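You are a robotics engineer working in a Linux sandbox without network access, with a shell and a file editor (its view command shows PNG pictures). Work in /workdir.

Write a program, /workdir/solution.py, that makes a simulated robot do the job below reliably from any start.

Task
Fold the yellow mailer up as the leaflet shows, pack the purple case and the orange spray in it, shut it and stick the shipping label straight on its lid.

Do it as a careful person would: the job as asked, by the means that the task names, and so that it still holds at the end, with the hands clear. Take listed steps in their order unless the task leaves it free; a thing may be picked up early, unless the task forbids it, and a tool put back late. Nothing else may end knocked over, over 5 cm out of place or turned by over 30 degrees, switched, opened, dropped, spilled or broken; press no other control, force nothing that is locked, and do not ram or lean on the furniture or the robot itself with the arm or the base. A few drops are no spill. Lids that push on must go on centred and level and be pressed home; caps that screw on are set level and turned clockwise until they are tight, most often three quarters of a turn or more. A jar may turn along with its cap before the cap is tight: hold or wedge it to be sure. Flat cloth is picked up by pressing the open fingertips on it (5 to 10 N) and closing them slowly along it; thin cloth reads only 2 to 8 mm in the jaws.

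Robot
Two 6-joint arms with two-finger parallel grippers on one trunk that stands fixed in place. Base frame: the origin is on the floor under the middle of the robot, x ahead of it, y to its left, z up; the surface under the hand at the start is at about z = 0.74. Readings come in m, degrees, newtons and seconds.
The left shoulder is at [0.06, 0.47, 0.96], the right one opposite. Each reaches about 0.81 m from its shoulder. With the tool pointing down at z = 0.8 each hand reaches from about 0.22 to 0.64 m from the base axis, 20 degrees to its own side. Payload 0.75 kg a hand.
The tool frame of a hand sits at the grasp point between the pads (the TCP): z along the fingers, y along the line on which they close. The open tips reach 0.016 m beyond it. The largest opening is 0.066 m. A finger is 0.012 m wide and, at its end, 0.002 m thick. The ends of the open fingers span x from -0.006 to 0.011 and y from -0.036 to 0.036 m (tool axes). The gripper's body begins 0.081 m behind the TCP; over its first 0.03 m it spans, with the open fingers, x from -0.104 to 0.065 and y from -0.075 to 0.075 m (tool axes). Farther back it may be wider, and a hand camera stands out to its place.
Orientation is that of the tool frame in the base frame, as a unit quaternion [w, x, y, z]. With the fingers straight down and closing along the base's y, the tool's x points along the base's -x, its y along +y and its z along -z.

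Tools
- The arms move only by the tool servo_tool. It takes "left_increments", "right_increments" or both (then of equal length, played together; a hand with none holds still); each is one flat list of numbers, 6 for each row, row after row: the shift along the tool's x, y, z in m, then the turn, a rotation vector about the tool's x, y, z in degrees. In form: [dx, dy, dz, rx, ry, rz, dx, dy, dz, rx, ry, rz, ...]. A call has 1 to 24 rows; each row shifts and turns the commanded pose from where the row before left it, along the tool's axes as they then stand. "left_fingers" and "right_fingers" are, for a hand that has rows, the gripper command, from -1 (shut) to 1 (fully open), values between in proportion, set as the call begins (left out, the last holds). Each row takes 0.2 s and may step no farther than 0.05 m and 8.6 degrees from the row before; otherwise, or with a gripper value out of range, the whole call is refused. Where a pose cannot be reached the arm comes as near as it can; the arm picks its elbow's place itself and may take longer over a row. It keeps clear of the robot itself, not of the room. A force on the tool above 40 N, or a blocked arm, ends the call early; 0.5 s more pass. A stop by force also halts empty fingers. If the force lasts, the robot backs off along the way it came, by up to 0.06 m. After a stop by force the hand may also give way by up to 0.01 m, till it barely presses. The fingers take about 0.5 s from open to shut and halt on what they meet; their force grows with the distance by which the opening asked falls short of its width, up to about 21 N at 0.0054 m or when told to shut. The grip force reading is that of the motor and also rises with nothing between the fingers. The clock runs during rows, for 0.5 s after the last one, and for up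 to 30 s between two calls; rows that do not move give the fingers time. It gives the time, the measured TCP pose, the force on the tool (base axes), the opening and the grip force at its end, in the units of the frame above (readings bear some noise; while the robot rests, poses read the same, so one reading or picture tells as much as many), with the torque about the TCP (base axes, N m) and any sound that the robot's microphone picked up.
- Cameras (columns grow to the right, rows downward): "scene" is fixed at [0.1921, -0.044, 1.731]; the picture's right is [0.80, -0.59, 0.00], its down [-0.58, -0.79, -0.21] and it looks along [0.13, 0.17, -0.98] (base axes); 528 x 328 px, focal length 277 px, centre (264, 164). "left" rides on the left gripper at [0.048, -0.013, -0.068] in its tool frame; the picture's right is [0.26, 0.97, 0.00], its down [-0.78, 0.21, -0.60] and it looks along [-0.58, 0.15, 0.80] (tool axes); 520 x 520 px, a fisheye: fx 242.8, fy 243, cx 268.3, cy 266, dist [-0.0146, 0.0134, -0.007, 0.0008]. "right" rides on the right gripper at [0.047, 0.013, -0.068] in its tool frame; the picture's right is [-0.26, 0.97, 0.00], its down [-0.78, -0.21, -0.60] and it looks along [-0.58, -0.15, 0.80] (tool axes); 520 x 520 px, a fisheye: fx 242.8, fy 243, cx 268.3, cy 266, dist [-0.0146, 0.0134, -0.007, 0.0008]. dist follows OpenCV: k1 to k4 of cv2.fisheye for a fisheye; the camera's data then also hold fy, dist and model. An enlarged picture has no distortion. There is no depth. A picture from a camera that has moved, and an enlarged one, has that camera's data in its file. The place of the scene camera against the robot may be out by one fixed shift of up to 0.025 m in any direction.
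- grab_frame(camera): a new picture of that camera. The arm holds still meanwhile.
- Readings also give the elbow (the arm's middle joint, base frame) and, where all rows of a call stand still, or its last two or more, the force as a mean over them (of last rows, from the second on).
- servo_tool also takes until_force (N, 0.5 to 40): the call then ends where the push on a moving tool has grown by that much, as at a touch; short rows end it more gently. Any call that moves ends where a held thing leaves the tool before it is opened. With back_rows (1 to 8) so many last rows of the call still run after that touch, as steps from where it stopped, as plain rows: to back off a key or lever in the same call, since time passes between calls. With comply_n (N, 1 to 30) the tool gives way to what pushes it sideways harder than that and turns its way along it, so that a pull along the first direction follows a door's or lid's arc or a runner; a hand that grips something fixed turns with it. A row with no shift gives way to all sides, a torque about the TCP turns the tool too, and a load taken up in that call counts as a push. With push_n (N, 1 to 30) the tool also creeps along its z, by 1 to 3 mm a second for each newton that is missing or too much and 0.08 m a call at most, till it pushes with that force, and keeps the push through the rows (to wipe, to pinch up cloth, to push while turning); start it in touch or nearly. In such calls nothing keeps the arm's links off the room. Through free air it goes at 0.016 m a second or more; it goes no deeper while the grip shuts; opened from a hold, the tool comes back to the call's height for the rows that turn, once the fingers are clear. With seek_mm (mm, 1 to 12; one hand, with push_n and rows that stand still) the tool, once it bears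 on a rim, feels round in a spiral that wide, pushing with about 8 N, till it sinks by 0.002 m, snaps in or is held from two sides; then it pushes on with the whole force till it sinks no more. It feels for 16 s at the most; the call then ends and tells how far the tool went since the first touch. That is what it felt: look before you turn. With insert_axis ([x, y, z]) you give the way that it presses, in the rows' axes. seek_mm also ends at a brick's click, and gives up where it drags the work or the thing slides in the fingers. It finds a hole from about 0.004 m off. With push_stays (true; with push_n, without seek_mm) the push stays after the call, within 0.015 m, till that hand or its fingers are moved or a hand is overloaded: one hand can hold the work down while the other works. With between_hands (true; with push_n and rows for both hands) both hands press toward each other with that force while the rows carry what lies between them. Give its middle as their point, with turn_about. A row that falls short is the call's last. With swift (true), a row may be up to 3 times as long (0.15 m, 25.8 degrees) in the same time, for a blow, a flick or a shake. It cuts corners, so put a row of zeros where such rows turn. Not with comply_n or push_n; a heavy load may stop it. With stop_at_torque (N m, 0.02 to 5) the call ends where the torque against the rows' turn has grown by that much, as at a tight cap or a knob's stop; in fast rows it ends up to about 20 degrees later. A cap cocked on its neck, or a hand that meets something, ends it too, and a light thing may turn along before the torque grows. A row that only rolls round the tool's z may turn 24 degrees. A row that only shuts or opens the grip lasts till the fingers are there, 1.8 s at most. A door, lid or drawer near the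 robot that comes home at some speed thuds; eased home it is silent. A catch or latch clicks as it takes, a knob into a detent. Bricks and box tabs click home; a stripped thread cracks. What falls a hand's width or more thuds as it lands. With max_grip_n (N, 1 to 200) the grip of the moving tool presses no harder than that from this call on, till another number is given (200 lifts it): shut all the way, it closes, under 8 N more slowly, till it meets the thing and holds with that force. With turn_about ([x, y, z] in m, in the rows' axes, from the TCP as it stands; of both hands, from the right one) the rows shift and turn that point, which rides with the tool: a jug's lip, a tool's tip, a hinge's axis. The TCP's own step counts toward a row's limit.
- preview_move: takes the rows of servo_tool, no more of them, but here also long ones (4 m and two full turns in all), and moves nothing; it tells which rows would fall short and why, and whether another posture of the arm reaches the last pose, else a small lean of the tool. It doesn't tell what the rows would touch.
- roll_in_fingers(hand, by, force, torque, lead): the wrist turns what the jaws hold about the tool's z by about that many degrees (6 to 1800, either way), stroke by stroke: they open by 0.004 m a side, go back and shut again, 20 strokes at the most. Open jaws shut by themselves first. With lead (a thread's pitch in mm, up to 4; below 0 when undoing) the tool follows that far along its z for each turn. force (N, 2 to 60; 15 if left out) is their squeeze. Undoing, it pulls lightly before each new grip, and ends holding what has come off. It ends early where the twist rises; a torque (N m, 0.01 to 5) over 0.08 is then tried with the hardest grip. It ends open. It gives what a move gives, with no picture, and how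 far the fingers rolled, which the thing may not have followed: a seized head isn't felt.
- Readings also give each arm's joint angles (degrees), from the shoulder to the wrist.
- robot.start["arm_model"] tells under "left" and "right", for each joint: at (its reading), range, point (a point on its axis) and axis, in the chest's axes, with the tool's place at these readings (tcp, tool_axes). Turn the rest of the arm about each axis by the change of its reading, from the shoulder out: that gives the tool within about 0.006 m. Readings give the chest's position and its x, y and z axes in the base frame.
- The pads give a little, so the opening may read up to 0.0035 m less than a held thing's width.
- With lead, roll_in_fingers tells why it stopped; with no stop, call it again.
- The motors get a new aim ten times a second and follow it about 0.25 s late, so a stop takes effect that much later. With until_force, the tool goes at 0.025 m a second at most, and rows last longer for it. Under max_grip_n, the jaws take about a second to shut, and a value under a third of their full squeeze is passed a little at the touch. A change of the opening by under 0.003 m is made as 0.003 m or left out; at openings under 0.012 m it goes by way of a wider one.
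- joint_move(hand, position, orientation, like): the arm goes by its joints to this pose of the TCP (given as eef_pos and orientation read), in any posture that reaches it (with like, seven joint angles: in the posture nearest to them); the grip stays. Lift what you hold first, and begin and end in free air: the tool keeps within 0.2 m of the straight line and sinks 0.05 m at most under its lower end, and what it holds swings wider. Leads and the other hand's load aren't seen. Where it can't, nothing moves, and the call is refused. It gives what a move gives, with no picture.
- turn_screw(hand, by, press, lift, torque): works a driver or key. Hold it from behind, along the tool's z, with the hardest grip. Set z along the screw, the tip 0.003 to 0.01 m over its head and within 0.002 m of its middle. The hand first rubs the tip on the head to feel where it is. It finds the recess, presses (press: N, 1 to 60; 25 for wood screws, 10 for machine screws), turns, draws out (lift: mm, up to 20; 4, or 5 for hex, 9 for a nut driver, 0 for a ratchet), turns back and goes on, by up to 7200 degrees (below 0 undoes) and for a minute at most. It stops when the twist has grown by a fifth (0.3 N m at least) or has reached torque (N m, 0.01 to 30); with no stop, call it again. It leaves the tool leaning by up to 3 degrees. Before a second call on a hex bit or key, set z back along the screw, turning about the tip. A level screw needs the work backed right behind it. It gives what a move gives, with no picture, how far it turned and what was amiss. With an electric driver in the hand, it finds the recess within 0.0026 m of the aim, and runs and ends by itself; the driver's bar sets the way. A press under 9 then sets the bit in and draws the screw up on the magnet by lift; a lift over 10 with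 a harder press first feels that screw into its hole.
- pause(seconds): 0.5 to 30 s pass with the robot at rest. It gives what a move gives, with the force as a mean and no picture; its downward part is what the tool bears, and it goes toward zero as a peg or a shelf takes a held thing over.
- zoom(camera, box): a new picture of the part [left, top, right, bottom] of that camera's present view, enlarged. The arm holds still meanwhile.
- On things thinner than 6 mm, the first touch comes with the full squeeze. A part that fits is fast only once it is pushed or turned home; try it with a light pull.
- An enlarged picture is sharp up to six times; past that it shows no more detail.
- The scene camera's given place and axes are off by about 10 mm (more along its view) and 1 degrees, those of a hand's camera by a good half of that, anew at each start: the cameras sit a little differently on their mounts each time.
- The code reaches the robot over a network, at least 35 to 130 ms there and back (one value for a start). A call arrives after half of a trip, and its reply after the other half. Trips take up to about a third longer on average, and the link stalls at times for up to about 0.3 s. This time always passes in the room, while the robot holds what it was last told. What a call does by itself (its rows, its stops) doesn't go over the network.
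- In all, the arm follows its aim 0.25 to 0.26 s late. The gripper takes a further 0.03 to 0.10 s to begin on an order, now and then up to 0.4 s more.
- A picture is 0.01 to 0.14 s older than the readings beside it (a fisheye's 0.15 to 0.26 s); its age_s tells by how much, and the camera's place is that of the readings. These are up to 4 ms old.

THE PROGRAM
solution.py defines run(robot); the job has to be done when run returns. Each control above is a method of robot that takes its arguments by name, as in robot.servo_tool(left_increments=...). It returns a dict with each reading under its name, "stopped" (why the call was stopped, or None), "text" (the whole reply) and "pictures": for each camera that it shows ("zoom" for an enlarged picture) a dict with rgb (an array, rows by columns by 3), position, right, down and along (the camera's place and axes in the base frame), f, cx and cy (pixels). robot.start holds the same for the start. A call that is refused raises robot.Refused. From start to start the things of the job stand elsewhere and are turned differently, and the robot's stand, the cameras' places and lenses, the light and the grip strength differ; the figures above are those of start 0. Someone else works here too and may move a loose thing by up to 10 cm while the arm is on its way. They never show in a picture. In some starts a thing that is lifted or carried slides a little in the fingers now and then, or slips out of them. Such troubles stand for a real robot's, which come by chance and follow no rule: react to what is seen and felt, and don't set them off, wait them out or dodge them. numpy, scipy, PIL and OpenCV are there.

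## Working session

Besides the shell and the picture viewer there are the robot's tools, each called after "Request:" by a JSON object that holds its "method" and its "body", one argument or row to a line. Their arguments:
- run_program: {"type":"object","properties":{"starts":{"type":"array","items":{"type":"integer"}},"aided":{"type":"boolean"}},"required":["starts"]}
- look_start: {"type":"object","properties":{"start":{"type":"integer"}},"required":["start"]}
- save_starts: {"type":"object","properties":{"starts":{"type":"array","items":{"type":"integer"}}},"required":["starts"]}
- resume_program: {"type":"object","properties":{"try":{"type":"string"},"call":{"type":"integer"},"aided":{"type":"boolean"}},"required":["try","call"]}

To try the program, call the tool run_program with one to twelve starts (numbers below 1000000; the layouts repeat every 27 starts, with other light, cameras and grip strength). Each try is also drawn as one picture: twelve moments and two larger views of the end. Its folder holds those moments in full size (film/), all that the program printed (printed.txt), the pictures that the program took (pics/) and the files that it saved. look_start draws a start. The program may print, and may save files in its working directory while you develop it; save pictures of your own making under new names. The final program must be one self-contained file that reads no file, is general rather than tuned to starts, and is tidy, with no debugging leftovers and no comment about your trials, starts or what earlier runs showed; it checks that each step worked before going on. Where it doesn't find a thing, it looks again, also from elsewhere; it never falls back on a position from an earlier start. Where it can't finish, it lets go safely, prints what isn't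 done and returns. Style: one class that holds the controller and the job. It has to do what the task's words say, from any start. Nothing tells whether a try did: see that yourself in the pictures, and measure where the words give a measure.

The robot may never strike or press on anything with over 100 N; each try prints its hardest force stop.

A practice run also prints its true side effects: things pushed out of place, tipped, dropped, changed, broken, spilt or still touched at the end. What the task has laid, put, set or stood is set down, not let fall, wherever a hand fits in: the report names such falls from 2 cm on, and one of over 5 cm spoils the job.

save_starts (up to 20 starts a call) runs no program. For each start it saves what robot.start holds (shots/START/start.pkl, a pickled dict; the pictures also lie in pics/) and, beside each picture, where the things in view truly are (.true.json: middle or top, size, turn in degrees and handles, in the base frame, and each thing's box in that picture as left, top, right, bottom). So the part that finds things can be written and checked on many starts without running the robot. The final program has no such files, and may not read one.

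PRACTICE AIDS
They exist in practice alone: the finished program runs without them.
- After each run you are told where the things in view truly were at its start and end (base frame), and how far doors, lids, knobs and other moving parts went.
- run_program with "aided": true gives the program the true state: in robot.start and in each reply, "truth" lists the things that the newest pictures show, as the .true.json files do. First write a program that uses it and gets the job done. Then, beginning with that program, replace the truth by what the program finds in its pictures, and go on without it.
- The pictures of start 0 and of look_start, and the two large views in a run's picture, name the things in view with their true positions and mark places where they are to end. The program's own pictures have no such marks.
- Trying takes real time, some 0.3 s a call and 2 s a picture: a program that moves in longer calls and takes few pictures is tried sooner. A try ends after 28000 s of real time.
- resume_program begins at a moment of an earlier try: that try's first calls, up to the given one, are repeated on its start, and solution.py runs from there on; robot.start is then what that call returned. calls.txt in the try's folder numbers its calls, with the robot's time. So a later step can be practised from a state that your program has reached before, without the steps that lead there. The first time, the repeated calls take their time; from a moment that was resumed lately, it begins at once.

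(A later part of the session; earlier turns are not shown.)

```bash
cd /workdir && cat src/4_fold.py
```

```text
    # ------------------------------------------------------------------ getting ready

    def park(self, side):
        """Raise a hand to its own side of the mailer, from where its camera watches it."""
        self.travel(side, self.at((0, side * 200, 190), aim(-side * 85, 65)))

    def calibrate(self):
        """Learn the errors of arms and cameras from pictures of the flat blank."""
        self.overview = self.make_view(SCENE, self.robot.start["pictures"]["scene"])
        self.belief[PLACE] = 320, 110, 0
        self.anchor()
        guess, doubt, taken = self.belief.copy(), self.doubt, []
        for side in (RIGHT, LEFT):
            for x, y, z, heading, dip, roll in SURVEY[side]:
                self.travel(side, (np.array([x, y, MAT + z]), aim(heading, dip, roll)))
                self.wait(.5)
                self.views = [self.photograph(side)]
                if self.update({}, still=True):
                    taken += self.views
            if sum(view["camera"] == side for view in taken) < 5:
                raise RuntimeError(f"the {NAME[side]} hand's camera did not find the blank")
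        for side in HANDS:
            self.park(side)
        found, self.belief, self.views = self.belief, guess, taken
        self.belief, self.doubt, _ = self.refine(found, doubt, FINE)
        self.blank, self.mat_end = self.place[:2], self.find_mat_end(taken)
        self.views = [self.photograph(SCENE)]
        self.update({}, still=True)

    def find_mat_end(self, views):
        """The x at which the mat ends behind the blank."""
        ends = []
        for view in views:
            grid, pixels = self.plan_view(view, self.place[:2] + [300, 0], MAT, 200)
            green, bright = self.sample(view["green"], pixels), self.sample(view["hsv"][2], pixels) > 110
            end = green[:-8] & green[3:-5] & ~green[4:-4] & (bright & ~green & ~self.sample(view["yellow"], pixels))[8:]
            ends += list(grid[4:-4, :, 0][end])
        if len(ends) < 100:
            raise RuntimeError("the far edge of the mat was not seen")
        return np.median(ends) - .5

    # ------------------------------------------------------------------ front and back walls

    def slide_out(self):
        """Push the blank by its wings until the tuck flap overhangs the mat."""
        axes = {LEFT: aim(-60, 75), RIGHT: aim(70, 52)}
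        goal = self.mat_end - 271

        def tips(x, z, y=122):
            return [[self.at((x, side * y, z), axes[side], edge=9)] for side in HANDS]

        for _ in range(3):
            for side, (pose,) in zip(HANDS, tips(138, 60)):
                self.travel(side, pose, opening=0)
            self.move_both(*tips(138, 8), step=10, free=True)
            self.move_both(*tips(138, -4), step=4)
            self.belief[PLACE] = goal, self.place[1], 0
            self.move_both(*tips(155, -4), step=6)
            self.move_both(*tips(149, 40, 124), step=10)
            self.look()
            if self.place[0] > goal - 5:
                return
        raise RuntimeError("the blank did not slide to the mat's edge")

    def under_tuck(self, angle, radius, crease, roll, dip=0, heading=-90, y=52, pad=33):
        """Left fingertip under the tuck flap while all behind a crease is raised by an angle."""
        return self.at((crease + radius * cos(angle), y, 1.5 + radius * sin(angle)),
                       ry(-roll) @ aim(heading, dip, -90), pad)

    def scoop_tuck(self, crease, low, high):
        """Get the lower left finger under the overhanging tuck flap and raise it about a crease."""
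        at, scoop, x = self.at, aim(-52, 42, -90), self.mat_end + 15 - self.place[0]
        self.travel(LEFT, at((x, 100, 50), scoop, 33), opening=66)
        self.move(LEFT, at((x, 90, 8), scoop, 33), step=15, free=True)
        self.move(LEFT, at((x, 85, -5), scoop, 33), at((x, 59, -5), scoop, 33), step=5)
        self.move(LEFT, at((x, 58, 8), scoop, 33), self.under_tuck(low, 279 - crease, crease, low, 36, -60, 56),
                  self.under_tuck(high, 267 - crease, crease, high, 22, -72), step=8)

    def hold_down(self, x, axes):
        """Press the shut right fingers on the flat blank."""
        self.move(RIGHT, self.at((x, -55, 75), axes), self.at((x, -55, 20), axes), free=True)
        self.move(RIGHT, self.at((x, -55, -7), axes), step=4)

    def draw_out(self, holder):
        """Draw the blank by its tuck flap away from the trunk, and hold its front wall down."""
        self.hold_down(15, holder)
        self.scoop_tuck(59, 12, 24)
        for opening in (66, 44, 22, 0):
            self.move(LEFT, self.under_tuck(24, 208, 59, 24, 14, -80, 54, opening / 2), opening=opening)
        self.grip(LEFT, 0)
        if not self.holds_card(LEFT):
            raise RuntimeError("the tuck flap is not in the fingers")
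        self.back_off(RIGHT, 0, 80)
        self.belief[:2] += np.array([1, .25]) * (345 - self.place[0])
        self.move(LEFT, self.under_tuck(15, 326, -59, 20, 14, -80, 54, 0), step=6)
        self.hold_down(-98, holder)
        for opening in (22, 44, 66):
            self.move(LEFT, self.under_tuck(15, 326, -59, 20, 14, -80, 54, opening / 2), opening=opening)

    def crease_front(self):
        """Hold the front wall down and raise the rest, so that the wall springs up afterwards."""
        at, holder = self.at, upright(155, -3, 17)

        def raised(angle):
            return self.under_tuck(angle, 322, -59, angle + 5, max(0, 40 - angle), max(-90, -50 - angle))

        self.move(RIGHT, at((100, -122, 110), aim(70, 60)))
        self.travel(RIGHT, at((0, -70, 110), holder))
        if self.place[0] < 325:
            self.draw_out(holder)
        else:
            self.hold_down(-98, holder)
            self.scoop_tuck(-59, 8, 20)
        self.move(LEFT, *map(raised, np.linspace(30, 80, 8)))
        self.wait(6)
        self.move(LEFT, *map(raised, (70, 60, 50, 40)))
        self.move(RIGHT, at((-100, -55, 40), holder), at((-100, -70, 110), holder))
        self.move(LEFT, raised(30), raised(20), self.under_tuck(13, 322, -59, 18, 30, -70, 56))

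    def crease_back(self):
        """Hold the floor down and raise the lid, so that the back wall stays half up."""
        at, holder = self.at, upright(155, 5, 17)
        self.hold_down(-38, holder)
        self.look({"front": 38, "back": 15, "lid": 8})
        self.move(LEFT, *[self.under_tuck(b, 205, 59, min(b, 85), max(0, 45 - b)) for b in np.linspace(27, 108, 10)])
        self.move(LEFT, *[self.under_tuck(b, 205, 59, b) for b in (85, 70, 55)], self.under_tuck(45, 205, 59, 45, pad=0))
        self.move_both([self.under_tuck(45, 205, 59, 45, y=160, pad=0), self.under_tuck(60, 230, 59, 45, y=170, pad=0)],
                       [at((-38, -60, 70), holder)])
        self.look({"front": 38, "back": 43, "lid": 0})
        if min(self.fold("front") + 20, self.fold("back")) < 32:
            raise RuntimeError("the front and back walls did not take their creases")

    def square_up(self):
        """Push the back wall's foot with two fingertips: straight, and clear of the trunk."""
        at, axes = self.at, upright(180, 15)
        self.travel(RIGHT, at((-27, -135, 70), aim(82, 47)), opening=50)
        self.travel(LEFT, at((0, 150, 170), axes))
        self.move(LEFT, at((10, 0, 100), axes), at((25, 0, 30), axes), free=True)
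        self.move(LEFT, at((35, 0, 6), axes, edge=9), step=8, free=True)
        self.belief[PLACE] = max(385, self.place[0] + 4), self.place[1], 0
        self.move(LEFT, at((61, 0, 6), axes, edge=9), step=8)
        self.move(LEFT, at((30, 0, 30), axes), at((10, 60, 150), axes))
        self.look({"front": self.fold("front"), "back": self.fold("back")})

    def hold_flap(self, x, y, opening):
        """Press two right fingertips on the right flap, and see where that has left the blank."""
        holder = aim(83, 47)
        self.move(RIGHT, self.at((x, y, 25), holder), opening=opening, free=True)
        self.move(RIGHT, self.at((x, y, 7), holder), self.at((x - 4, y - 8, -12), holder), step=6)
        self.look()

    def bear_on(self, path, angle, limit):
        """Press the left hand on along a wall's path, short of a force stop, till the crease has set."""
        until = self.reading["clock"] + 22
        while self.reading["clock"] < until:
            if angle < limit and np.linalg.norm(self.reading["left_ft_force"]) < 32:
                angle += 2
                self.move(LEFT, path(angle))
            else:
                self.wait(4)

    def raise_front(self):
        """Fold the front wall far past upright with a finger pad, and hold it there till it has set."""
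        at, high = self.at, upright(77, 15)

        def pad(angle, gap=0):
            if angle < 110:
                under = np.interp(angle, [20, 75], [28, 12])
                x, z = -63 - 63.2 * cos(angle) - gap + under * sin(20), 1.5 + 63.2 * sin(angle) - under * cos(20)
            else:
                x, z = -59 - 53 * cos(angle) - 2.5 * sin(angle), 1.5 + 53 * sin(angle) - 2.5 * cos(angle)
            return at((x, -30, z), upright(77, 20), 33)

        self.travel(LEFT, at((-110, 40, 130), high, 33), opening=66, roll=-160)
        self.hold_flap(27, -122, 40)
        for limit in (172, 178, 184):
            first = self.fold("front")
            self.move(LEFT, at((-128, -35, 75), high, 33), pad(first - 8, 3), step=10, free=True)
            self.move(LEFT, *map(pad, np.linspace(first - 6, 150, 21)), step=10)
            self.bear_on(pad, 150, limit)
            self.move(LEFT, *map(pad, (150, 140, 125, 110, 95, 85, 78)), at((-95, -35, 110), high, 33))
            self.look({"front": 96, "back": self.fold("back"), (LEFT, "front ear"): -33, (RIGHT, "front ear"): -33})
            if self.fold("front") > 92:
                break
        self.back_off(RIGHT, 0, 40)
        if self.fold("front") < 86:
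            raise RuntimeError("the front wall does not stay up")

    def raise_back(self):
        """Fold the back wall over by the lid, then by the wall itself, stopping short of the front wall."""
        at = self.at

        def push(angle, gap=0, y=None):
            radius, heading, dip, offset, across = (np.interp(angle, [40, 65, 85, 110, 125, 140], values) for values in (
                [192, 188, 170, 130, 100, 54], [-82, -108, -122, -122, -118, -108], [8, 4, 8, 28, 44, 66],
                [15, 8, 5, 4.5, 4.5, 4.5], [56, 52, 46, 35, 25, 15]))
            return behind(angle, radius, offset + gap, y or across, aim(heading, dip, np.interp(angle, [65, 105], [-50, -90])))

        def release(angle):
            heading, dip, y, radius = (np.interp(angle, [90, 120, 145], values) for values in (
                [-128, -120, -108], [22, 40, 66], [56, 35, 15], [80, 70, 54]))
            return behind(angle, radius, 4.5, y, aim(heading, dip, -90))

        def behind(angle, radius, offset, y, axes):
            return at((59 + radius * cos(angle) + offset * sin(angle), y, 1.5 + radius * sin(angle) - offset * cos(angle)), axes)

        self.travel(LEFT, at((0, 150, 190), upright(-90)), opening=0)
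        self.hold_flap(-27, -133, 50)
        for limit in (156, 160, 164):
            first = self.fold("back") - 3
            self.travel(LEFT, push(first, 15, 190))
            self.move(LEFT, push(first - 2, 20, 110), push(first - 2, 15), step=12, free=True)
            self.move(LEFT, *map(push, np.linspace(first, 144, 23)))
            self.bear_on(push, 144, limit)
            self.move(LEFT, *map(release, np.linspace(150, 95, 7)), release(76), at((115, 110, 120), aim(-120, 25, -70)),
                      at((105, 170, 170), aim(-100, 20, -40)))
            self.look({"front": self.fold("front"), "back": 86, "lid": 0, (LEFT, "back ear"): -10, (RIGHT, "back ear"): -10})
            if self.fold("back") > 81:
                return
        raise RuntimeError("the back wall does not stay up")

    def right_ear(self, wall, angle, above=0):
        """Right fingers from the side on a wall's ear, that wall standing at an angle."""
        sign = 1 if wall == "back" else -1
        spot = self.on((RIGHT, wall + " ear"), sign * (94 + above), -113, {wall: angle, (RIGHT, wall + " ear"): 0})
        return self.at(spot, ry(sign * (90 - angle)) @ aim(88, 42))

    def hold_wall(self, wall, angle=93):
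        """Pinch a wall's right ear and bring the wall upright by it."""
        first = self.fold(wall)
        self.move(RIGHT, self.at((0, -160, 115), aim(85, 45)), self.right_ear(wall, first, 45),
                  self.right_ear(wall, first), opening=60, free=True)
        self.grip(RIGHT, 0)
        if not self.holds_card(RIGHT):
            raise RuntimeError(f"the {wall} wall's ear is not in the fingers")
        self.move(RIGHT, *[self.right_ear(wall, a) for a in np.linspace(first, angle, 4)])
        self.belief[[FOLD[wall], FOLD[RIGHT, wall + " ear"]]] = angle, 0

    def leave_wall(self):
        self.grip(RIGHT, 30)
        self.back_off(RIGHT, 20, 40)
        self.move(RIGHT, self.at((0, -160, 115), aim(85, 45)), free=True)

    def lean_lid(self):
        """Bend the lid back by its tuck flap, out of the way of all that follows."""
        def pinch(lid, y=50):
            folds = {"back": 93, "lid": lid, "tuck": 0}
            return self.at(self.on("tuck", 264, y, folds), ry(-93 - lid) @ aim(-90, 0, -90))

        self.back_off(RIGHT, 0, 50)
        self.hold_wall("back")
        for limit in (-58, -68, -78):
            first = self.fold("lid")
            self.travel(LEFT, pinch(first, 150), opening=60)
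            self.move(LEFT, pinch(first), free=True)
            self.grip(LEFT, 0)
            self.move(LEFT, *map(pinch, np.linspace(first, limit, 9)))
            self.wait(4)
            self.move(LEFT, *map(pinch, np.linspace(limit, -28, 5)))
            self.grip(LEFT, 44)
            self.move(LEFT, pinch(-28, 150))
            self.travel(LEFT, self.at((40, 200, 130), aim(-95, 45)))
            self.look({"back": 92, "lid": -26, "tuck": 0})
            if self.fold("lid") < -20:
                self.leave_wall()
                self.look({"back": 84, (RIGHT, "back ear"): -8})
                return
        raise RuntimeError("the lid does not lean back")

    # ------------------------------------------------------------------ ears

    def turn_ear(self, wall):
        """Pinch a left ear from above and turn it far round its crease; its wall is still loose."""
        ear = LEFT, wall + " ear"
        sign, dips, roll = (1, (54, 75), 0) if wall == "back" else (-1, (80, 90), 180)

        def pinch(angle, short=0):
            folds = {wall: np.interp(angle - first, [0, 50], [self.fold(wall), 93]), ear: angle}
            axes = ry(sign * (90 - folds[wall])) @ aim(sign * angle - 90, np.interp(angle, [10, 48], dips), roll)
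            tip, axes = self.at(self.on(ear, sign * 92, 121, folds), axes)
            return tip - short * axes[:, 2], axes

        for _ in range(3):
            first = self.fold(ear)
            self.travel(LEFT, pinch(first, 90), opening=32)
            self.move(LEFT, pinch(first), step=15, free=True)
            self.grip(LEFT, 0)
            if self.holds_card(LEFT):
                self.move(LEFT, *map(pinch, np.linspace(first, 140, 24)))
                self.wait(12)
                self.move(LEFT, *map(pinch, np.linspace(132, 87, 7)))
            folded = self.holds_card(LEFT)
            self.grip(LEFT, 24)
            self.back_off(LEFT, 85)
            self.move(LEFT, (self.at((-20, 190, 150), LEVEL)[0], self.aimed(LEFT)[1]))
            self.travel(LEFT, self.at((-12, 190, 130), aim(-90, 55)), opening=30)
            self.look({wall: self.fold(wall), ear: 85 if folded else first})
            if folded:
                return
        raise RuntimeError(f"the left {wall} ear was not folded")

    def fold_left_ears(self):
        self.hold_flap(-10, -130, 50)
        for wall in ("front", "back"):
            self.turn_ear(wall)

    def sweep_ear(self, sign):
        """Sweep a right ear (-1 front, 1 back) round its crease with a fingertip; its wall is locked."""
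        def tip(inward, outward, swing, dip=53, height=16):
            roll = 45 if sign < 0 else np.interp(outward, [-14, 31], [50, 0])
            return self.at((sign * (59 - inward), -85 - outward, height), aim(90 - sign * swing, dip, roll))

        swing = -15 if sign > 0 else 5
        self.move(RIGHT, tip(-34, 60, swing, 55, 70), tip(-32, 38, swing, 55), opening=0, step=18, free=True)
        self.move(RIGHT, tip(-18, 40, swing, 55), tip(12, 42, -8, 55), tip(28, 31, -5), tip(34, 8, 8),
                  tip(33, -14, 18), tip(29, -30, 24), step=8)
        self.wait(8)
        self.move(RIGHT, tip(34, 0, 15), tip(34, 25, 5), tip(40, 65, 0, 52, 55), step=12)
        self.move(RIGHT, self.at((0, -170, 100), aim(90, 52, 10)), free=True)

    def fold_right_ears(self):
        """Fold both right ears in while the left hand presses the locked left wall down."""
        tip, axes = self.aimed(LEFT)
        self.move(LEFT, (tip - [0, 0, 11], axes), step=6)
        self.look({"front": 90, "back": 90, (RIGHT, "front ear"): -9, (RIGHT, "back ear"): -5})
        for sign in (1, -1):
            self.sweep_ear(sign)
        self.move(LEFT, (tip, axes), step=4)
        self.look({(RIGHT, "front ear"): 85, (RIGHT, "back ear"): 85})

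    # ------------------------------------------------------------------ side walls

    def crease_left_side(self):
        """Hold the left flap down and roll the tray over it, so that the flap springs up afterwards."""
        at, holder, front = self.at, aim(-90, 55), min(92, self.fold("front"))
        crease = np.array([0, 88, 1.5])
        spot = self.on((RIGHT, "front ear"), -92, -115, {(RIGHT, "front ear"): 0}) - crease

        def ear(roll, back=0):
            axes = rx(-roll) @ ry(front - 90) @ aim(90, 28 - roll / 2)
            return at(crease + rx(-roll) @ spot - back * axes[:, 2], axes)

        self.move(LEFT, at((-12, 141, 20), holder), opening=30, free=True)
        self.move(LEFT, at((-12, 141, -2), holder), step=5)
        self.move(RIGHT, at((-10, -150, 50), aim(83, 47)), at((-40, -180, 95), aim(85, 40)), ear(0, 45), ear(0),
                  opening=66, free=True)
        self.grip(RIGHT, 0)
        self.move(RIGHT, *map(ear, np.linspace(5, 52, 10)))
        self.wait(6)
        self.move(RIGHT, *map(ear, np.linspace(47, 30, 4)))
        self.move(LEFT, at((-12, 175, 50), holder), at((-12, 250, 100), holder))
        self.move(RIGHT, *map(ear, np.linspace(25, 0, 6)))
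        self.grip(RIGHT, 30)
        self.move(RIGHT, ear(0, 45), at((-30, -150, 110), aim(85, 45)), free=True)
        self.look({"front": front, "back": self.fold("back"), (LEFT, "outer"): 23, (RIGHT, "front ear"): -9})

    @staticmethod
    def side_axes(side, dip):
        """Jaws that straddle a side wall."""
        return ry(-15 if side == RIGHT else 0) @ aim(-side * 90, dip, side * 90)

    def under_flap(self, side, angle, dip, overlap=24, gap=0, lift=0):
        """Shut fingers under the free end of a side flap that stands at an angle."""
        y = 88 + 134 * cos(angle) - overlap * cos(dip) + (13 + gap) * sin(dip)
        z = 1.5 + 134 * sin(angle) - overlap * sin(dip) - (13 + gap) * cos(dip)
        return self.at((-4, side * y, z + lift), self.side_axes(side, dip))

    def bend_over(self, side):
        """Bend the upright flap over the ears, opening the jaws round it."""
        def bend(angle, opening=0):
            radius = np.interp(angle, [0, 90], [38, 42])
            y, z = max(53, 86 - radius * sin(angle) + 3 * cos(angle)), 66 + radius * cos(angle) + 3 * sin(angle)
            return self.at((-4, side * y, z), self.side_axes(side, np.interp(angle, [0, 50], [62, 70])), side * opening / 2)

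        self.move(side, *map(bend, (10, 20, 30, 40)), step=15)
        for opening in (16, 32, 48):
            self.move(side, bend(40, opening), opening=opening)
        self.move(side, *[bend(angle, 48) for angle in (50, 60, 70, 80, 90)], step=15)

    def straddle(self, side, y, z, dip, pad=0):
        return self.at((-4, side * y, z), self.side_axes(side, dip), side * pad)

    def pinch_side(self, side):
        """Push the inner wall down and pinch it to the outer wall."""
        self.clicks = 0
        way = (98, 48, 72), (94, 41, 76), (92, 35, 80), (92, 28, 84)
        self.move(side, *[self.straddle(side, *spot, -24) for spot in way], step=4)
        for opening, *spot in ((33, 73, 23, 87), (21, 79, 18, 91), (0, 82, 14, 92)):
            self.move(side, self.straddle(side, *spot), step=4)
            self.grip(side, opening)
            if opening:
                self.grip(side, opening + 3)
        for name in ("outer", "top", "inner", "front ear", "back ear"):
            self.belief[FOLD[side, name]] = 90

    def rock_side(self, side):
        """Rock the pinched wall while bearing down on it, till its tabs click home."""
        def height():
            return self.in_mailer(self.pose(side)[0])[2]

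        for _ in range(3):
            for dip in (80, 96) * 4:
                if self.clicks or height() < 7:
                    break
                self.move(side, self.straddle(side, 89.5 - self.opening(side) / 2, height() - 9, dip), step=3, swivel=2)
            self.move(side, self.straddle(side, 85, height() - 1, 90), swivel=2)
            if self.clicks:
                return
            self.grip(side, 16)
            self.move(side, self.straddle(side, 82, 24, 90), step=5)
            self.grip(side, 0)
        raise RuntimeError(f"the {NAME[side]} side wall did not lock")

    def close_left_side(self):
        """Raise the left flap, roll it over the ears and lock it; the right hand keeps the back upright."""
        at, holder, first = self.at, aim(86, 60), self.fold((LEFT, "outer"))
        if first < 16:
            raise RuntimeError("the left flap lies too low to get under it")
        self.move(RIGHT, at((-12, -70, 90), holder), at((-12, -61, 22), holder), opening=16, free=True)
        self.move(RIGHT, at((-12, -61, -4), holder), step=5)
        self.travel(LEFT, at((-4, 245, 75), self.side_axes(LEFT, 40)), opening=0, roll=150)
        self.move(LEFT, self.under_flap(LEFT, first, 38, -4, 2), self.under_flap(LEFT, first, 38, 14, 2), free=True)
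        self.move(LEFT, *[self.under_flap(LEFT, a, np.interp(a, [30, 90], [38, 62]), np.interp(a, [25, 45], [14, 24]))
                          for a in np.linspace(first, 92, 9)], step=15)
        self.bend_over(LEFT)
        self.move(RIGHT, at((-12, -70, 90), holder))
        self.hold_wall("back")
        self.pinch_side(LEFT)
        self.rock_side(LEFT)
        self.leave_wall()

    def close_right_side(self):
        """Lift the tray by its left wall, lower it with the right flap on the right hand, and lock that."""
        tip, axes = self.aimed(LEFT)
        spot, axes_in_mailer = self.in_mailer(tip), rz(-self.place[2]) @ axes
        self.belief[PLACE] = 390, max(90, self.place[1] - 40), 0

        def carried(lift):
            return self.at(spot + [0, 0, lift], axes_in_mailer, edge=0)

        def under(angle, lift=0):
            return self.under_flap(RIGHT, angle, np.interp(angle, [20, 90], [34, 62]), np.interp(angle, [0, 30], [18, 24]), 0, lift)

        self.move(RIGHT, self.at((-20, -200, 170), aim(90, 45, -30)), self.at((-4, -290, 190), aim(90, 40, -50)), free=True)
        self.move(LEFT, (tip + [0, 0, 100], axes), carried(130), free=True)
        self.move(RIGHT, self.under_flap(RIGHT, 0, 34, -20, 6, 130), self.under_flap(RIGHT, 0, 34, 18, 6, 130),
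                  step=15, free=True)
        shares = np.linspace(0, 1, 10)[1:]
        self.move_both([carried(130 * (1 - k)) for k in shares], [under(60 * k, 130 * (1 - k)) for k in shares],
                       step=30, swivel=8)
        self.move(RIGHT, *map(under, (68, 76, 84, 92)), step=15)
        self.bend_over(RIGHT)
        self.pinch_side(RIGHT)
        self.rock_side(RIGHT)
        self.grip(RIGHT, 28)
        self.back_off(RIGHT, 90)
        self.move(RIGHT, self.at((-20, -200, 170), aim(90, 60, -50)))
        self.move(LEFT, carried(10))
        self.belief[PLACE] = 390, 90, 0
        self.move(LEFT, carried(10), carried(0), step=10)
        self.grip(LEFT, 28)
        self.back_off(LEFT, 90)
        for side in HANDS:
            self.park(side)
        self.look({"lid": self.fold("lid")})
```

```bash
cd /workdir && cat src/5_pack.py
```

```text
    # ------------------------------------------------------------------ packing

    def blob(self, mask, grid, least):
        """Positions of the largest patch of a plan view's mask, if it has so many square millimetres."""
        mask = cv2.morphologyEx(mask.astype(np.uint8), cv2.MORPH_OPEN, np.ones((5, 5), np.uint8))
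        count, labels, stats, _ = cv2.connectedComponentsWithStats(mask)
        if count < 2 or stats[1:, cv2.CC_STAT_AREA].max() < least:
            return None
        return grid[labels == 1 + stats[1:, cv2.CC_STAT_AREA].argmax()][:, :2]

    @staticmethod
    def rectangle(patch):
        """Middle, direction of the long side, length and width of a patch."""
        middle, size, angle = cv2.minAreaRect(patch.astype(np.float32))
        return np.array(middle), wrap(angle + 90 * (size[0] < size[1]), 180), max(size), min(size)

    def find_case(self, view, near, reach, base):
        grid, pixels = self.plan_view(view, near, base + 13, reach)
        hue, saturation, value = (self.sample(channel, pixels) for channel in view["hsv"])
        patch = self.blob((hue > 245) & (hue < 315) & (saturation > .15) & (value > 60), grid, 4000)
        if patch is not None:
            middle, direction, length, width = self.rectangle(patch)
            if 100 < length < 135 and 48 < width < 80:
                return middle, direction

    def find_spray(self, view, near, reach, base):
        """The spray's middle and the direction of its cap: the grey body lies next to the orange."""
        grid, pixels = self.plan_view(view, near, base + 17, reach)
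        hue, saturation, value = (self.sample(channel, pixels) for channel in view["hsv"])
        cap = self.blob((hue > 8) & (hue < 33) & (saturation > .3) & (value > 110), grid, 300)
        if cap is None or len(cap) > 1800:
            return None
        directions, pose = np.arange(0, 360, 3), self.camera_pose(view)

        def colours(across):
            strip = np.array([(-behind, across, 0) for behind in range(28, 76, 4)])
            spots = np.array([strip @ rz(d).T for d in directions]) + [*cap.mean(0), base + 17]
            return np.stack([self.sample(view["rgb"][..., k].astype(float), self.project(view, pose, spots), 1)
                             for k in range(3)], -1)

        score = 0
        for across in (-1, 1):
            body, beside = colours(10 * across), colours(27 * across)
            grey = (np.ptp(body, axis=-1) < .25 * body.max(-1)) & (body.max(-1) > 80)
            score += np.sqrt((grey * np.minimum(np.linalg.norm(body - beside, axis=-1), 60)).mean(1))
        score = sum(np.roll(score, k) for k in range(-3, 4))
        direction = directions[score.argmax()]
        return cap.mean(0) - 32 * np.array([cos(direction), sin(direction)]), direction

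    def find_item(self, finder):
        """Look for an item from above the left of the mat, then from elsewhere."""
        for camera, spot, heading in ((LEFT, (40, 260, 190), 0), (SCENE, None, 0), (LEFT, (120, 330, 190), -20),
                                      (LEFT, (-60, 330, 190), 0), (LEFT, (-20, 110, 220), -90), (LEFT, (-20, -40, 220), -70)):
            near = self.at(spot or (60, 200, 0), LEVEL)[0]
            if camera == LEFT:
                self.travel(LEFT, self.at(spot, aim(heading, 85)), opening=66)
            view = self.photograph(camera, near + [[x, y, 0] for x in (-250, 250) for y in (-280, 280)])
            found = finder(view, near, 280, MAT)
            if found:
                return found
        raise RuntimeError("an item is nowhere to be seen")

    def above(self, middle, direction, height):
        """Left fingers straight down at a point, closing across a direction."""
        reach = bearing(middle[1] - 470, middle[0] - 60)
        axes = upright(reach + wrap(direction - reach, 180))
        return np.array([*middle, MAT + height]) - 3.5 * axes[:, 0], axes

    def pick(self, finder, width, depth):
        """Take an item, looking again from close above it; gives whether it is in the fingers."""
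        middle, direction = self.find_item(finder)
        self.travel(LEFT, self.above(middle, direction, 150), opening=66)
        for _ in range(4):
            self.move(LEFT, self.above(middle, direction, 75), free=True)
            found = finder(self.photograph(LEFT), middle, 170, MAT)
            if not found:
                return False
            settled = np.linalg.norm(found[0] - middle) < 8 and abs(wrap(found[1] - direction, 180)) < 10
            middle, direction = found
            if settled:
                break
            self.travel(LEFT, self.above(middle, direction, 110))
        self.move(LEFT, self.above(middle, direction, depth + 32), free=True)
        self.move(LEFT, self.above(middle, direction, depth), step=10, free=True)
        self.grip(LEFT, 0)
        self.grip(LEFT, 0)
        if abs(self.opening(LEFT) - width) > 5:
            self.grip(LEFT, 66)
        self.move(LEFT, self.above(middle, direction, 130), step=20, free=True)
        return abs(self.opening(LEFT) - width) < 5

    def pack(self, finder, width, depth, base):
        """Set an item down in the middle of the mailer, on what lies `base` high there."""
        def over(height, y=0):
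            return self.at((-2, y, height), upright(-90))

        for _ in range(4):
            if not self.pick(finder, width, depth):
                continue
            self.travel(LEFT, over(150, 190))
            self.move(LEFT, over(120), over(base + depth + 12), step=20, free=True)
            if abs(self.opening(LEFT) - width) < 5:
                self.move(LEFT, over(base + depth - 1), step=4)
            self.grip(LEFT, min(66, width + 14))
            self.move(LEFT, over(130), step=15, free=True)
            self.grip(LEFT, 66)
            found = finder(self.photograph(LEFT), self.place, 110, MAT + base)
            if found and (abs(self.in_mailer([*found[0], MAT])[:2]) < (35, 40)).all():
                return
        raise RuntimeError("an item did not get into the mailer")

    def pack_case(self):
        self.pack(self.find_case, 55, 6, 3)

    def pack_spray(self):
        self.pack(self.find_spray, 34, 11, 25)

    # ------------------------------------------------------------------ the lid

    def hold(self, side, dip):
        """Press two fingertips on the top of a side wall."""
        def spot(y, z):
            return self.at((-22, side * y, z), aim(-side * 90, dip), edge=7)

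        self.travel(side, spot(150, 140), opening=56)
        self.move(side, spot(85, 80), free=True)
        self.move(side, spot(85, 66), spot(91, 47), step=4)

    def unhold(self, side):
        axes = rz(-self.place[2]) @ self.aimed(side)[1]
        self.move(side, *[self.at((-22, side * y, z), axes, edge=7) for y, z in ((86, 70), (95, 90), (190, 150))])

    @staticmethod
    def on_lid(angle, up, inward, y):
        """A point so far along the lid and inward of it, the lid being raised by an angle in all."""
        return np.array([59 + up * cos(angle) - inward * sin(angle), y, 64.5 + up * sin(angle) + inward * cos(angle)])

    def lid_angle(self):
        return self.fold("back") + self.fold("lid")

    def fold_tuck(self):
        """Bend the tuck flap half way: its spring will keep the lid shut."""
        self.park(LEFT)
        self.look({"lid": self.fold("lid"), "tuck": 0})
        self.hold(RIGHT, 55)
        lid = self.lid_angle()

        def pinch(angle, y=53):
            return self.at(self.on_lid(lid, 115 + 42 * cos(angle), 42 * sin(angle), y), ry(-lid - angle) @ aim(-90, 0, 90))

        self.travel(LEFT, pinch(0, 170), opening=44)
        self.move(LEFT, pinch(0), free=True)
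        self.grip(LEFT, 0)
        self.move(LEFT, *map(pinch, np.linspace(10, 112, 11)))
        self.move(LEFT, *map(pinch, np.linspace(102, 58, 5)))
        self.grip(LEFT, 40)
        self.move(LEFT, pinch(58, 170))
        self.park(LEFT)
        self.look({"lid": lid - 90, "tuck": 53})

    def fold_wing(self, side):
        """Twist a wing in the slot of the jaws, then squeeze it against the lid to set its crease."""
        wing = (side, "wing")

        def slot(angle, out=6):
            dip = np.interp(angle, [0, 30, 60, 85, 105], [30, 40, 42, 30, 14])
            point = self.on_lid(lid, 62 + (out - 6) * np.tan(np.radians(dip)), out * sin(angle), side * (77 + out * cos(angle)))
            return self.at(point, ry(90 - lid) @ rz(side * angle) @ aim(-side * 90, dip))

        def fork(inward, y):
            return self.at(self.on_lid(lid, 68, inward, side * y), ry(90 - lid) @ aim(-side * 90, np.interp(y, [60, 110], [20, 30])))

        lid = self.lid_angle()
        self.travel(side, slot(0, 80), opening=40)
        self.move(side, slot(0), free=True)
        self.grip(side, 6)
        self.move(side, *map(slot, np.linspace(10, 105, 11)))
        self.wait(6)
        self.move(side, *map(slot, np.linspace(96, 60, 5)))
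        self.grip(side, 24)
        self.move(side, slot(60, 70))
        self.travel(side, fork(50, 150), opening=44)
        self.look({"lid": lid - 90, wing: 56})
        lid = self.lid_angle()
        self.move(side, fork(10, 145), fork(10, 108), free=True)
        self.move(side, fork(12, 92), fork(14, 78), fork(14, 64), step=5)
        self.grip(side, 36)
        self.move(side, fork(14, 23), step=6)
        self.grip(side, 22)
        self.wait(8)
        self.grip(side, 66)
        self.move(side, fork(30, 23), step=5)
        self.move(side, fork(30, 110), fork(30, 170))
        self.park(side)
        self.unhold(-side)
        self.look({"lid": lid - 90, wing: 95, "tuck": self.fold("tuck")})

    def fold_left_wing(self):
        self.fold_wing(LEFT)

    def fold_right_wing(self):
        self.hold(LEFT, 45)
        self.fold_wing(RIGHT)

    def shut_lid(self):
        """Close the lid with one fingertip while the other bends the tuck flap in behind the front wall."""
        first, tuck, opening = self.lid_angle(), self.fold("tuck"), 46

        def fork(lid, bend, y=-42):
            """The pose, and where on the lid the upper fingertip is."""
            dip = np.interp(lid, [70, 140], [3, 40])
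            fingers = ry(np.interp(lid, [70, 140], [70, -3])) @ [0, cos(dip), -sin(dip)]
            down, up, gaps = np.interp(bend, [55, 100], [25, 29]), 90, np.full(2, 1.5)
            normals = np.array([[sin(a), 0, -cos(a)] for a in (lid, lid + bend)])
            for _ in range(20):
                upper = self.on_lid(lid, up, -gaps[0], 0)
                lower = self.on_lid(lid, 115 + down * cos(bend) + gaps[1] * sin(bend), down * sin(bend) - gaps[1] * cos(bend), 0)
                span = upper - lower
                span[1] = -(span @ fingers) / fingers[1]
                up -= opening - np.linalg.norm(span)
                axes = along(fingers, -span)
                gaps = 1.5 + 5 * abs(normals @ axes[:, 0])
            return self.at((upper + lower) / 2 + [0, y, 0], axes), up, y + span[1] / 2

        def swing(lids, bends):
            self.move(RIGHT, *[fork(lid, bend)[0] for lid, bend in zip(lids, bends)], step=12, free=True)

        _, up, y = fork(162, 112)

        def top(lid, width, rise=0):
            return self.at(self.on_lid(lid, up, -1.5, y) + [0, 0, rise], aim(90, 45), -width / 2, 8.5)

        self.hold(LEFT, 35)
        self.travel(RIGHT, fork(first - 14, tuck, -130)[0], opening=opening)
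        swing([first - 14], [tuck])
        lids = np.linspace(first - 8, 100, 7)
        swing(lids, np.interp(lids, [first, 100], [tuck, 88]))
        lids = np.linspace(105, 135, 7)
        swing(lids, np.interp(lids, [100, 130], [88, 118]))
        swing([139, 143, 147, 151], [118] * 4)
        self.move(RIGHT, fork(154, 118)[0], fork(158, 116)[0], fork(162, 112)[0], step=12)
        self.unhold(LEFT)
        self.move(RIGHT, top(164, opening), step=6)
        self.move(RIGHT, top(165, 64), opening=64, step=6)
        self.move(RIGHT, top(170, 64), top(175, 64), top(180, 64), top(180, 64, -6), step=5)
        self.wait(3)
        self.move(RIGHT, top(180, 64, 100), step=12)
        self.park(RIGHT)
        self.look({"lid": 90, "tuck": 90})
        if self.lid_angle() < 175:
            raise RuntimeError("the lid is not shut")

    # ------------------------------------------------------------------ the label

    def find_label(self, view, near, reach, height, slope=(0, 0)):
        """Middle and direction of a white patch of the label's size."""
        grid, pixels = self.plan_view(view, near, height, reach, slope)
        _, saturation, value = (self.sample(channel, pixels, 1) for channel in view["hsv"])
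        white = ((saturation < .22) & (value > 125)).astype(np.uint8)
        for operation, size in ((cv2.MORPH_CLOSE, 7), (cv2.MORPH_OPEN, 15)):
            white = cv2.morphologyEx(white, operation, np.ones((size, size), np.uint8))
        count, labels = cv2.connectedComponents(white)
        for number in range(1, count):
            patch = grid[labels == number][:, :2]
            if len(patch) > 2600:
                middle, direction, length, width = self.rectangle(patch)
                if 72 < length < 88 and 43 < width < 57:
                    return middle, direction

    @staticmethod
    def label_jaws(dip):
        return along(aim(72, dip)[:, 2], [0, 0, 1])

    def locate_label(self):
        """Look for the label to the right of where the blank lay, then again from right above it."""
        def seen_from(spot):
            self.travel(RIGHT, (np.array([spot[0] - 40, spot[1] - 15, MAT + 200]), aim(20, 80)), opening=66)
            return self.find_label(self.photograph(RIGHT), spot, 170, FEEDER)

        for shift in ((0, 0), (0, 90), (-80, -40), (80, -40)):
            spot = self.blank + [110, -310] + shift
            found = seen_from(spot)
            if found and np.linalg.norm(found[0] - spot) > 30:
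                found = seen_from(found[0])
            if found:
                return found
        raise RuntimeError("the label was not found")

    def peel_label(self):
        """Pinch the label's free end and lift it off the feeder."""
        def corner(x, z, dip=12, short=0):
            axes = rz(direction) @ self.label_jaws(dip)
            return [*middle, FEEDER] + rz(direction) @ [x - 30, -8, z] - axes @ [3.5, 0, short], axes

        middle, direction = self.locate_label()
        self.travel(RIGHT, corner(0, 70, 25, 30), opening=30)
        self.move(RIGHT, corner(0, 0, 12, 45), free=True)
        self.move(RIGHT, corner(0, 0), step=12, free=True)
        self.grip(RIGHT, 0)
        self.move(RIGHT, corner(3, 12), corner(10, 35), corner(20, 70), step=5)

    def label_in_hand(self):
        """Hold the label over the lid: where on it the fingertips are, and how they are turned on it."""
        self.move(RIGHT, self.at((-30, -40, 150), self.label_jaws(12)), self.at((-30, -28, 115), self.label_jaws(12)), free=True)
        tip, axes = self.pose(RIGHT)
        spot = tip + 3.5 * axes[:, 0]
        for view in ((30, -40, 200), (10, 30, 220)):
            self.travel(LEFT, self.at(view, aim(-45, 80)), opening=66)
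            found = self.find_label(self.photograph(LEFT), spot, 100, spot[2], -axes[:2, 1] / axes[2, 1])
            if found:
                middle, direction = found
                return (spot - [*middle, spot[2]]) @ rz(direction), wrap(bearing(axes[1, 2], axes[0, 2]) - 72 - direction)

    def stick_label(self):
        """Lay the label on the bare half of the lid, hold it there while the jaws leave it, and press it on."""
        at, tacker, presser = self.at, aim(-90, 60), upright(-90, 0, -10)

        def laid(z, short=0):
            axes = rz(twist) @ self.label_jaws(20)
            return at(grasp + [0, -20, 66 + z] - short * axes[:, 2], axes)

        for _ in range(3):
            self.peel_label()
            held = self.label_in_hand()
            self.travel(LEFT, at((10, 110, 170), tacker), opening=30)
            if held:
                break
        else:
            raise RuntimeError("the label did not come off the feeder")
        grasp, twist = held
        self.move(RIGHT, laid(30), free=True)
        self.move(RIGHT, laid(8), step=4, free=True)
        self.move(LEFT, at((15, 10, 110), tacker), at((15, -12, 76), tacker, edge=8), free=True)
        self.move(LEFT, at((15, -12, 58), tacker, edge=8), step=4)
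        self.grip(RIGHT, 10)
        self.move(RIGHT, laid(10, 40), step=4)
        self.move(RIGHT, laid(45, 90), laid(90, 130))
        self.move(LEFT, at((15, -12, 80), tacker, edge=8))
        for x, y in ((22, -3), (22, -20), (22, -37), (-22, -37), (-22, -20), (-22, -3)):
            self.move(LEFT, at((x, y, 76), presser), opening=22)
            self.move(LEFT, at((x, y, 58), presser), at((x, y, 58), presser), at((x, y, 76), presser), step=6)
        self.move(LEFT, at((20, -20, 170), aim(-70, 80)), opening=66, free=True)
        self.look()
        found = self.find_label(self.views[1], self.place, 90, MAT + 66)
        self.park(LEFT)
        if not found or abs(wrap(found[1] - self.place[2], 180)) > 6:
            raise RuntimeError("the label is not straight on the lid")

    # ------------------------------------------------------------------ the job

    def steps(self):
        return [self.calibrate, self.slide_out, self.crease_front, self.crease_back, self.square_up,
                self.raise_front, self.raise_back, self.lean_lid, self.fold_left_ears, self.crease_left_side,
                self.close_left_side, self.fold_right_ears, self.close_right_side, self.pack_case, self.pack_spray,
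                self.fold_tuck, self.fold_left_wing, self.fold_right_wing, self.shut_lid, self.stick_label]

    def work(self):
        steps = self.steps()
        for number, step in enumerate(steps):
            try:
                step()
            except (RuntimeError, self.robot.Refused) as trouble:
                print(f"Stopped: {trouble}. Not done:", ", ".join(s.__name__.replace("_", " ") for s in steps[number:]))
                return
        print("The mailer is folded, packed, shut and labelled.")


def run(robot):
    MailerJob(robot).work()
```

```bash
cd /workdir && cat mk.sh sm.sh dv.sh && cat dev.py && cat dry2.py
```

```text
#!/bin/sh
# mk.sh [LAST] [RESUME_RUN STEP]  -> dev build in solution.py
cd /workdir; cat src/[0-9]_*.py dev.py > solution.py
[ -n "$1" ] && [ "$1" != - ] && echo "LAST='$1'" >> solution.py
if [ -n "$2" ]; then R=$(basename $(ls -d runs/$2*)); echo "RESUME=('$R','$3')" >> solution.py; echo $R; grep "== $3 " runs/$R/dev.txt; head -3 runs/$R/calls.txt | cut -c1-150; fi
python3 -c "import ast;ast.parse(open('solution.py').read())"
#!/bin/sh
# sm.sh RUN...: summary of runs
for r in "$@"; do for d in /workdir/runs/$r*; do echo "## $(basename $d)"; grep -E "^END|STOP|TROUBLE|REFUSED|FAIL|INHAND|NOTE" $d/dev.txt | sed -E 's/^END //; s/ +/ /g; s/\[ /[/g; s/ \]/]/g; s/\.[0-9]?( |\])/\1/g; s/; the commanded.*//; s/\(the readings.*//' | tr '\n' ';' | cut -c1-2400; echo; done; done
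#!/bin/sh
# dv.sh RUN FROMSTEP [TOSTEP]: compact dev.txt
f=$(ls -d /workdir/runs/$1* | head -1)/dev.txt
awk -v a="$2" -v b="${3:-$2}" '/^==/{if(on&&last)exit; if($2==a)on=1; if($2==b)last=1} on' $f | sed -E 's/^([0-9]+ (LOOK )?)[a-z_]+ /\1/; s/ +/ /g; s/\[ /[/g; s/ \]/]/g; s/-0\. /0 /g; s/\. / /g; s/\.\]/]/g'

# ======== dev harness (not part of the final program)
import pickle, os, time, re
np.set_printoptions(precision=1,suppress=True,linewidth=200)
SHORT={'front':'F','back':'B','lid':'lid','tuck':'tuck'}; TRUE={'front wall':'front','back wall':'back','lid':'lid','tuck flap':'tuck'}
for _s in HANDS:
    for _k,_v,_t in(('front ear','fe','front ear'),('back ear','be','back ear'),('wing','w','lid wing'),('outer','o','outer wall'),('top','t','wall top'),('inner','i','inner wall')):
        SHORT[_s,_k]=NAME[_s][0].upper()+_v; TRUE[NAME[_s]+' '+_t]=(_s,_k)
class Dev(MailerJob):
    def __init__(s,robot):
        super().__init__(robot); s.n=0; s.log=[]; s.things={t['name']:t for t in robot.start.get('truth',[])}; s.off=None; s.live={}; s.out=open('dev.txt','w'); s.stage=''
    def say(s,*a): print(*a,file=s.out,flush=True)
    def call(s,control,**kw):
        try: r=super().call(control,**kw)
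        except s.robot.Refused as e: s.say(s.n,'REFUSED',control,e); raise
        s.n+=1; s.live={t['name']:t for t in r.get('truth',[])}; s.things.update(s.live)
        if control in('grab_frame','zoom'): s.seen={**getattr(s,'seen',{}),**s.live}
        else: s.seen={}
        s.log.append(dict(n=s.n,stage=s.stage,control=control,r={k:v for k,v in r.items() if k!='pictures'},goal=dict(s.goal),command=dict(s.command)))
        for l in r['text'].split('\n'):
            if 'heard' in l: s.say(s.n,'HEARD',l[-60:])
        if r.get('stopped') or 'out of reach' in r['text']: s.say(s.n,'STOP',r['stopped'],*[l for l in r['text'].split('\n') if 'out of reach' in l])
        return r
    def truth(s,T):
        return {TRUE[n[14:]]:t['now'] for n,t in T.items() if n[14:] in TRUE}
    def tplace(s):
        t=s.things.get('yellow mailer')
        return None if t is None else np.array([*np.array(t['centre'][:2])*1e3,wrap(t['yaw']+90,180)])
    def play(s,tracks,openings,free):
        super().play(tracks,openings,free); o=f'{s.n} {s.stage}'
        for h in tracks:
            o+=f' {NAME[h][0]}{s.in_mailer(s.pose(h)[0]).round().astype(int)} e{(s.pose(h)[0]-s.aimed(h)[0]).round().astype(int)}{"f" if free else ""} F{np.round(s.reading[NAME[h]+"_ft_force"]).astype(int)} op{s.opening(h):.1f}'
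        A=s.truth(s.live); old=getattr(s,'shown',{}); ch={k:v for k,v in A.items() if abs(v-old.get(k,0))>1.5}; s.shown={**old,**ch}
        if s.off is not None: o+=f' M{s.tplace()+s.off-s.place}'+(f' tilt{s.things["yellow mailer"]["tilt"]}' if s.things["yellow mailer"]["tilt"] else '')
        s.say(re.sub(r'\[ +','[',re.sub(' +',' ',o)),*[f'{SHORT[k]}={v:.0f}' for k,v in ch.items()],)
    def learn_trail(s,h,t):
        q=s.joints(h); s.log[-1].setdefault('trail',[]).append((h,s.trail_terms(h,q),s.command[h]-q,q-s.goal[h])); super().learn_trail(h,t)
    def find_label(s,*a):
        f=super().find_label(*a); t=s.things.get('shipping label'); s.say(s.n,'LABEL',f,t and (np.array(t['centre'])*1e3,t['yaw']+90,t['tilt'])); return f
    def label_in_hand(s):
        f=super().label_in_hand(); s.say(s.n,'INHAND',f); return f
    def photograph(s,camera,points=None):
        v=super().photograph(camera,points); s.log[-1]['view']={k:x for k,x in v.items() if k not in('hsv','yellow','green')}; s.log[-1]['belief']=s.belief.copy(); return v
    def update(s,loose,still=False):
        s.log and s.log[-1].update(prior=(s.belief.copy(),s.doubt.copy(),dict(loose),still,len(s.views)))
        t=time.process_time(); ok=super().update(loose,still); A=s.truth(getattr(s,'seen',{})); P=s.tplace()
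        s.log and s.log[-1].update(post=s.belief.copy(),true=(P,A))
        if still and P is not None: s.off=s.place-P
        s.say(s.n,'LOOK',s.stage,f'{s.agreement(s.belief):.2f}' if ok else 'FAIL',f'{time.process_time()-t:.1f}s',s.place,*(['err',s.place-P-(0 if still else s.off)] if P is not None else []),
              *[f'{SHORT[k]}={s.fold(k):.0f}'+(f'/{A[k]:.0f}' if k in A else '') for k in CREASES if k in loose or abs(s.fold(k)-A.get(k,s.fold(k)))>4])
        return ok
    def steps(s):
        steps=super().steps(); names=[f.__name__ for f in steps]; R=globals().get('RESUME'); first=0
        if R:
            d=pickle.load(open(f'/workdir/runs/{R[0]}/snap_{R[1]}.pkl','rb')); s.__dict__.update(d); first=names.index(R[1])
        last=names.index(globals().get('LAST') or names[-1])
        def wrapped(f):
            def g():
                s.stage=f.__name__; pickle.dump({k:v for k,v in s.__dict__.items() if k not in('robot','log','out')},open(f'snap_{s.stage}.pkl','wb')); s.say('==',s.stage,'from call',s.n)
                try: f()
                except RuntimeError as e: s.say('TROUBLE',s.n,e); raise
                finally: s.say('END',s.stage,s.n,f"t{s.reading['clock']:.0f}",s.tplace(),*[f'{SHORT[k]}={v:.0f}' for k,v in s.truth(s.things).items() if abs(v-getattr(s,'ended',{}).get(k,0))>2.5]); s.ended=s.truth(s.things)
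            g.__name__=f.__name__; return g
        return [wrapped(f) for f in steps[first:last+1]]
def run(robot):
    j=Dev(robot)
    try: j.work()
    finally: pickle.dump(j.log,open('log.pkl','wb'))
"dry run of the job over layouts with a perfect robot: reach, joint ranges, clearances to the room. dry2.py [starts] [-v stage]"
import sys,glob,json,pickle,numpy as np,geo
exec(''.join(open(f).read() for f in sorted(glob.glob('/workdir/src/[0-9]_*.py'))))
exec(''.join(open('/workdir/dev.py').readlines()[4:8]))
PAN={'fold_left_ears':('lid','tuck','Lw','Rw','F','B'),'lean_lid':('Rw',)}
class Dry(MailerJob):
    def __init__(s,n,check=True):
        M=None
        if isinstance(n,str): M=np.array(eval(n))*1e-3; n=0
        st=pickle.load(open(f'/workdir/shots/{n}/start.pkl','rb')); s.T={t['name']:t for f in glob.glob(f'/workdir/shots/{n}/pics/*.true.json') for t in json.load(open(f))['things']}
        super().__init__(type('R',(),dict(start=st,Refused=KeyError))); s.M0=np.array(s.T['yellow mailer']['centre'][:2])
        if M is not None:
            for t in s.T.values():
                if 'centre' in t: t['centre']=np.array(t['centre'])+[*(M-s.M0),0]
            s.M0=M
        s.stage=''; s.room=geo.room(s.M0); s.op={1:66,-1:66}; s.rep={}; s.check=check; s.ends=[]; s.overview=None
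        s.items={k:s.T[k] for k in('purple case','orange spray')}; s.k=0
    def make_view(s,camera,picture): return dict(camera=camera)
    def photograph(s,camera,points=None): return dict(camera=camera)
    def refine(s,a,b,c): return a,b,1
    def update(s,loose,still=False):
        if still: s.belief[:3]=[*s.M0*1e3,0]
        return True
    def find_mat_end(s,v): return s.M0[0]*1e3+317
    def find_case(s,v,near,reach,base): t=s.T['purple case']; return (s.place[:2],90) if base>MAT else (np.array(t['centre'][:2])*1e3,t['yaw']+90)
    def find_spray(s,v,near,reach,base): t=s.T['orange spray']; return (s.place[:2],90) if base>MAT else (np.array(t['centre'][:2])*1e3,t['yaw']+90)
    def find_label(s,v,near,reach,h,slope=None): return (s.M0*1e3+[110,-312],0) if h==FEEDER else (s.at((0,-20,0),LEVEL)[0][:2],0)
    def look(s,e=None): super().look(e)
    def joints(s,side): return np.clip(s.goal[side],LOWEST,HIGHEST) if hasattr(s,'goal') else super().joints(side)
    def opening(s,side): return {'pack_case':55,'pack_spray':34}.get(s.stage,10)
    def joints_for(s,side,tip,axes,roll=0.):
        q=super().joints_for(side,tip,axes,roll); a=np.linalg.norm(turn_of(s.true_pose(side,q)[1].T@axes))
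        if a>.1 and -a<s.rep.get((s.stage,NAME[side][0]+'.lean'),(0,))[0]: s.rep[s.stage,NAME[side][0]+'.lean']=(-a,s.k+1)
        return q
    def wait(s,t): s.reading['clock']+=t
    def anchor(s): pass
    def holds_card(s,side): return True
    def lead(s,side,q): return 0*q
    def learn_trail(s,*a): pass
    def note(s,k,v):
        if v<s.rep.get((s.stage,k),(1e9,))[0]: s.rep[s.stage,k]=(v,s.k)
    def send(s,queue,openings):
        s.op.update(openings); s.clicks=1; s.k+=1
        for i,cmd in enumerate(queue):
            for h,q in cmd.items():
                n=NAME[h][0]; d=abs(q-s.command[h]).max(); w=s.links(h,q); r=606-np.linalg.norm(w[2]-w[0])
                if d>20: s.note(n+'.jump',-d)
                for j,m in((3,175-abs(q[3])),(4,q[4]-8),(4,124-q[4])):
                    if m<8: s.note(f'{n}.q{j+1}',m)
            s.command.update(cmd)
            if s.check and(i%2==0 or i==len(queue)-1):
                H={}
                for h in HANDS: p,R=s.true_pose(h,s.command[h]); H[NAME[h]]=geo.hand(NAME[h],p*1e-3,R,s.op[h]*1e-3,s.command[h])
                T={}
                if s.stage in PAN:
                    A={SHORT[k]:s.fold(k) for k in CREASES}; T={k:v for k,v in geo.frames(s.place[:2]*1e-3,s.place[2],A).items() if k in PAN[s.stage]}
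                for (h,part,ob),v in geo.clear(H,T,s.room,.008,s.items).items():
                    if not(part[0]=='f' and ob in('board','table','label') or ob in('board','feeder') and v>-.004 and h=='r' and part in('cam','body','wrist') and s.stage in('raise_front','raise_back','lean_lid','fold_left_ears','crease_left_side')): s.note(f"{h}.{part.rstrip('+-')}/{ob.rstrip('01234567+-')}",v*1e3)
        for h in queue[-1]:
            if abs(s.goal[h][5])>175: s.note(NAME[h][0]+'.clamp',170-abs(s.goal[h][5]))
            s.ends.append((s.stage,h,s.command[h]))
        if s.stage==VERB: print(s.k,{NAME[h][0]:np.round(s.goal[h]).astype(int).tolist() for h in queue[-1]})
    def pick(s,f,w,d): s.items.pop('purple case' if w>50 else 'orange spray',0); return super().pick(f,w,d)
    def work(s):
        for f in s.steps():
            s.stage=f.__name__; s.k=0
            try: f()
            except RuntimeError as e: s.rep[s.stage,'FAIL '+str(e)]=(0,s.k+1); break
            if s.stage==LAST: break
VERB=sys.argv[sys.argv.index('-v')+1] if '-v' in sys.argv else ''
LAST=sys.argv[sys.argv.index('-l')+1] if '-l' in sys.argv else ''
if __name__=='__main__':
    R={}
    for n in [int(a) if a.isdigit() else a for a in sys.argv[1:] if a[0].isdigit()] or range(27):
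        j=Dry(n); j.work()
        for k,v in j.rep.items(): R.setdefault(k,[]).append((v[0],n,v[1]))
    order=[f.__name__ for f in j.steps()]
    for st in order:
        o=[f"{k[1]}={min(v,key=lambda x:x[0])[0]:.0f}@{min(v,key=lambda x:x[0])[2]}["+' '.join(str(x[1]) for x in sorted(v,key=lambda x:x[0])[:3])+('+' if len(v)>3 else '')+']' for k,v in R.items() if k[0]==st]
        if o: print(st,*o)
```

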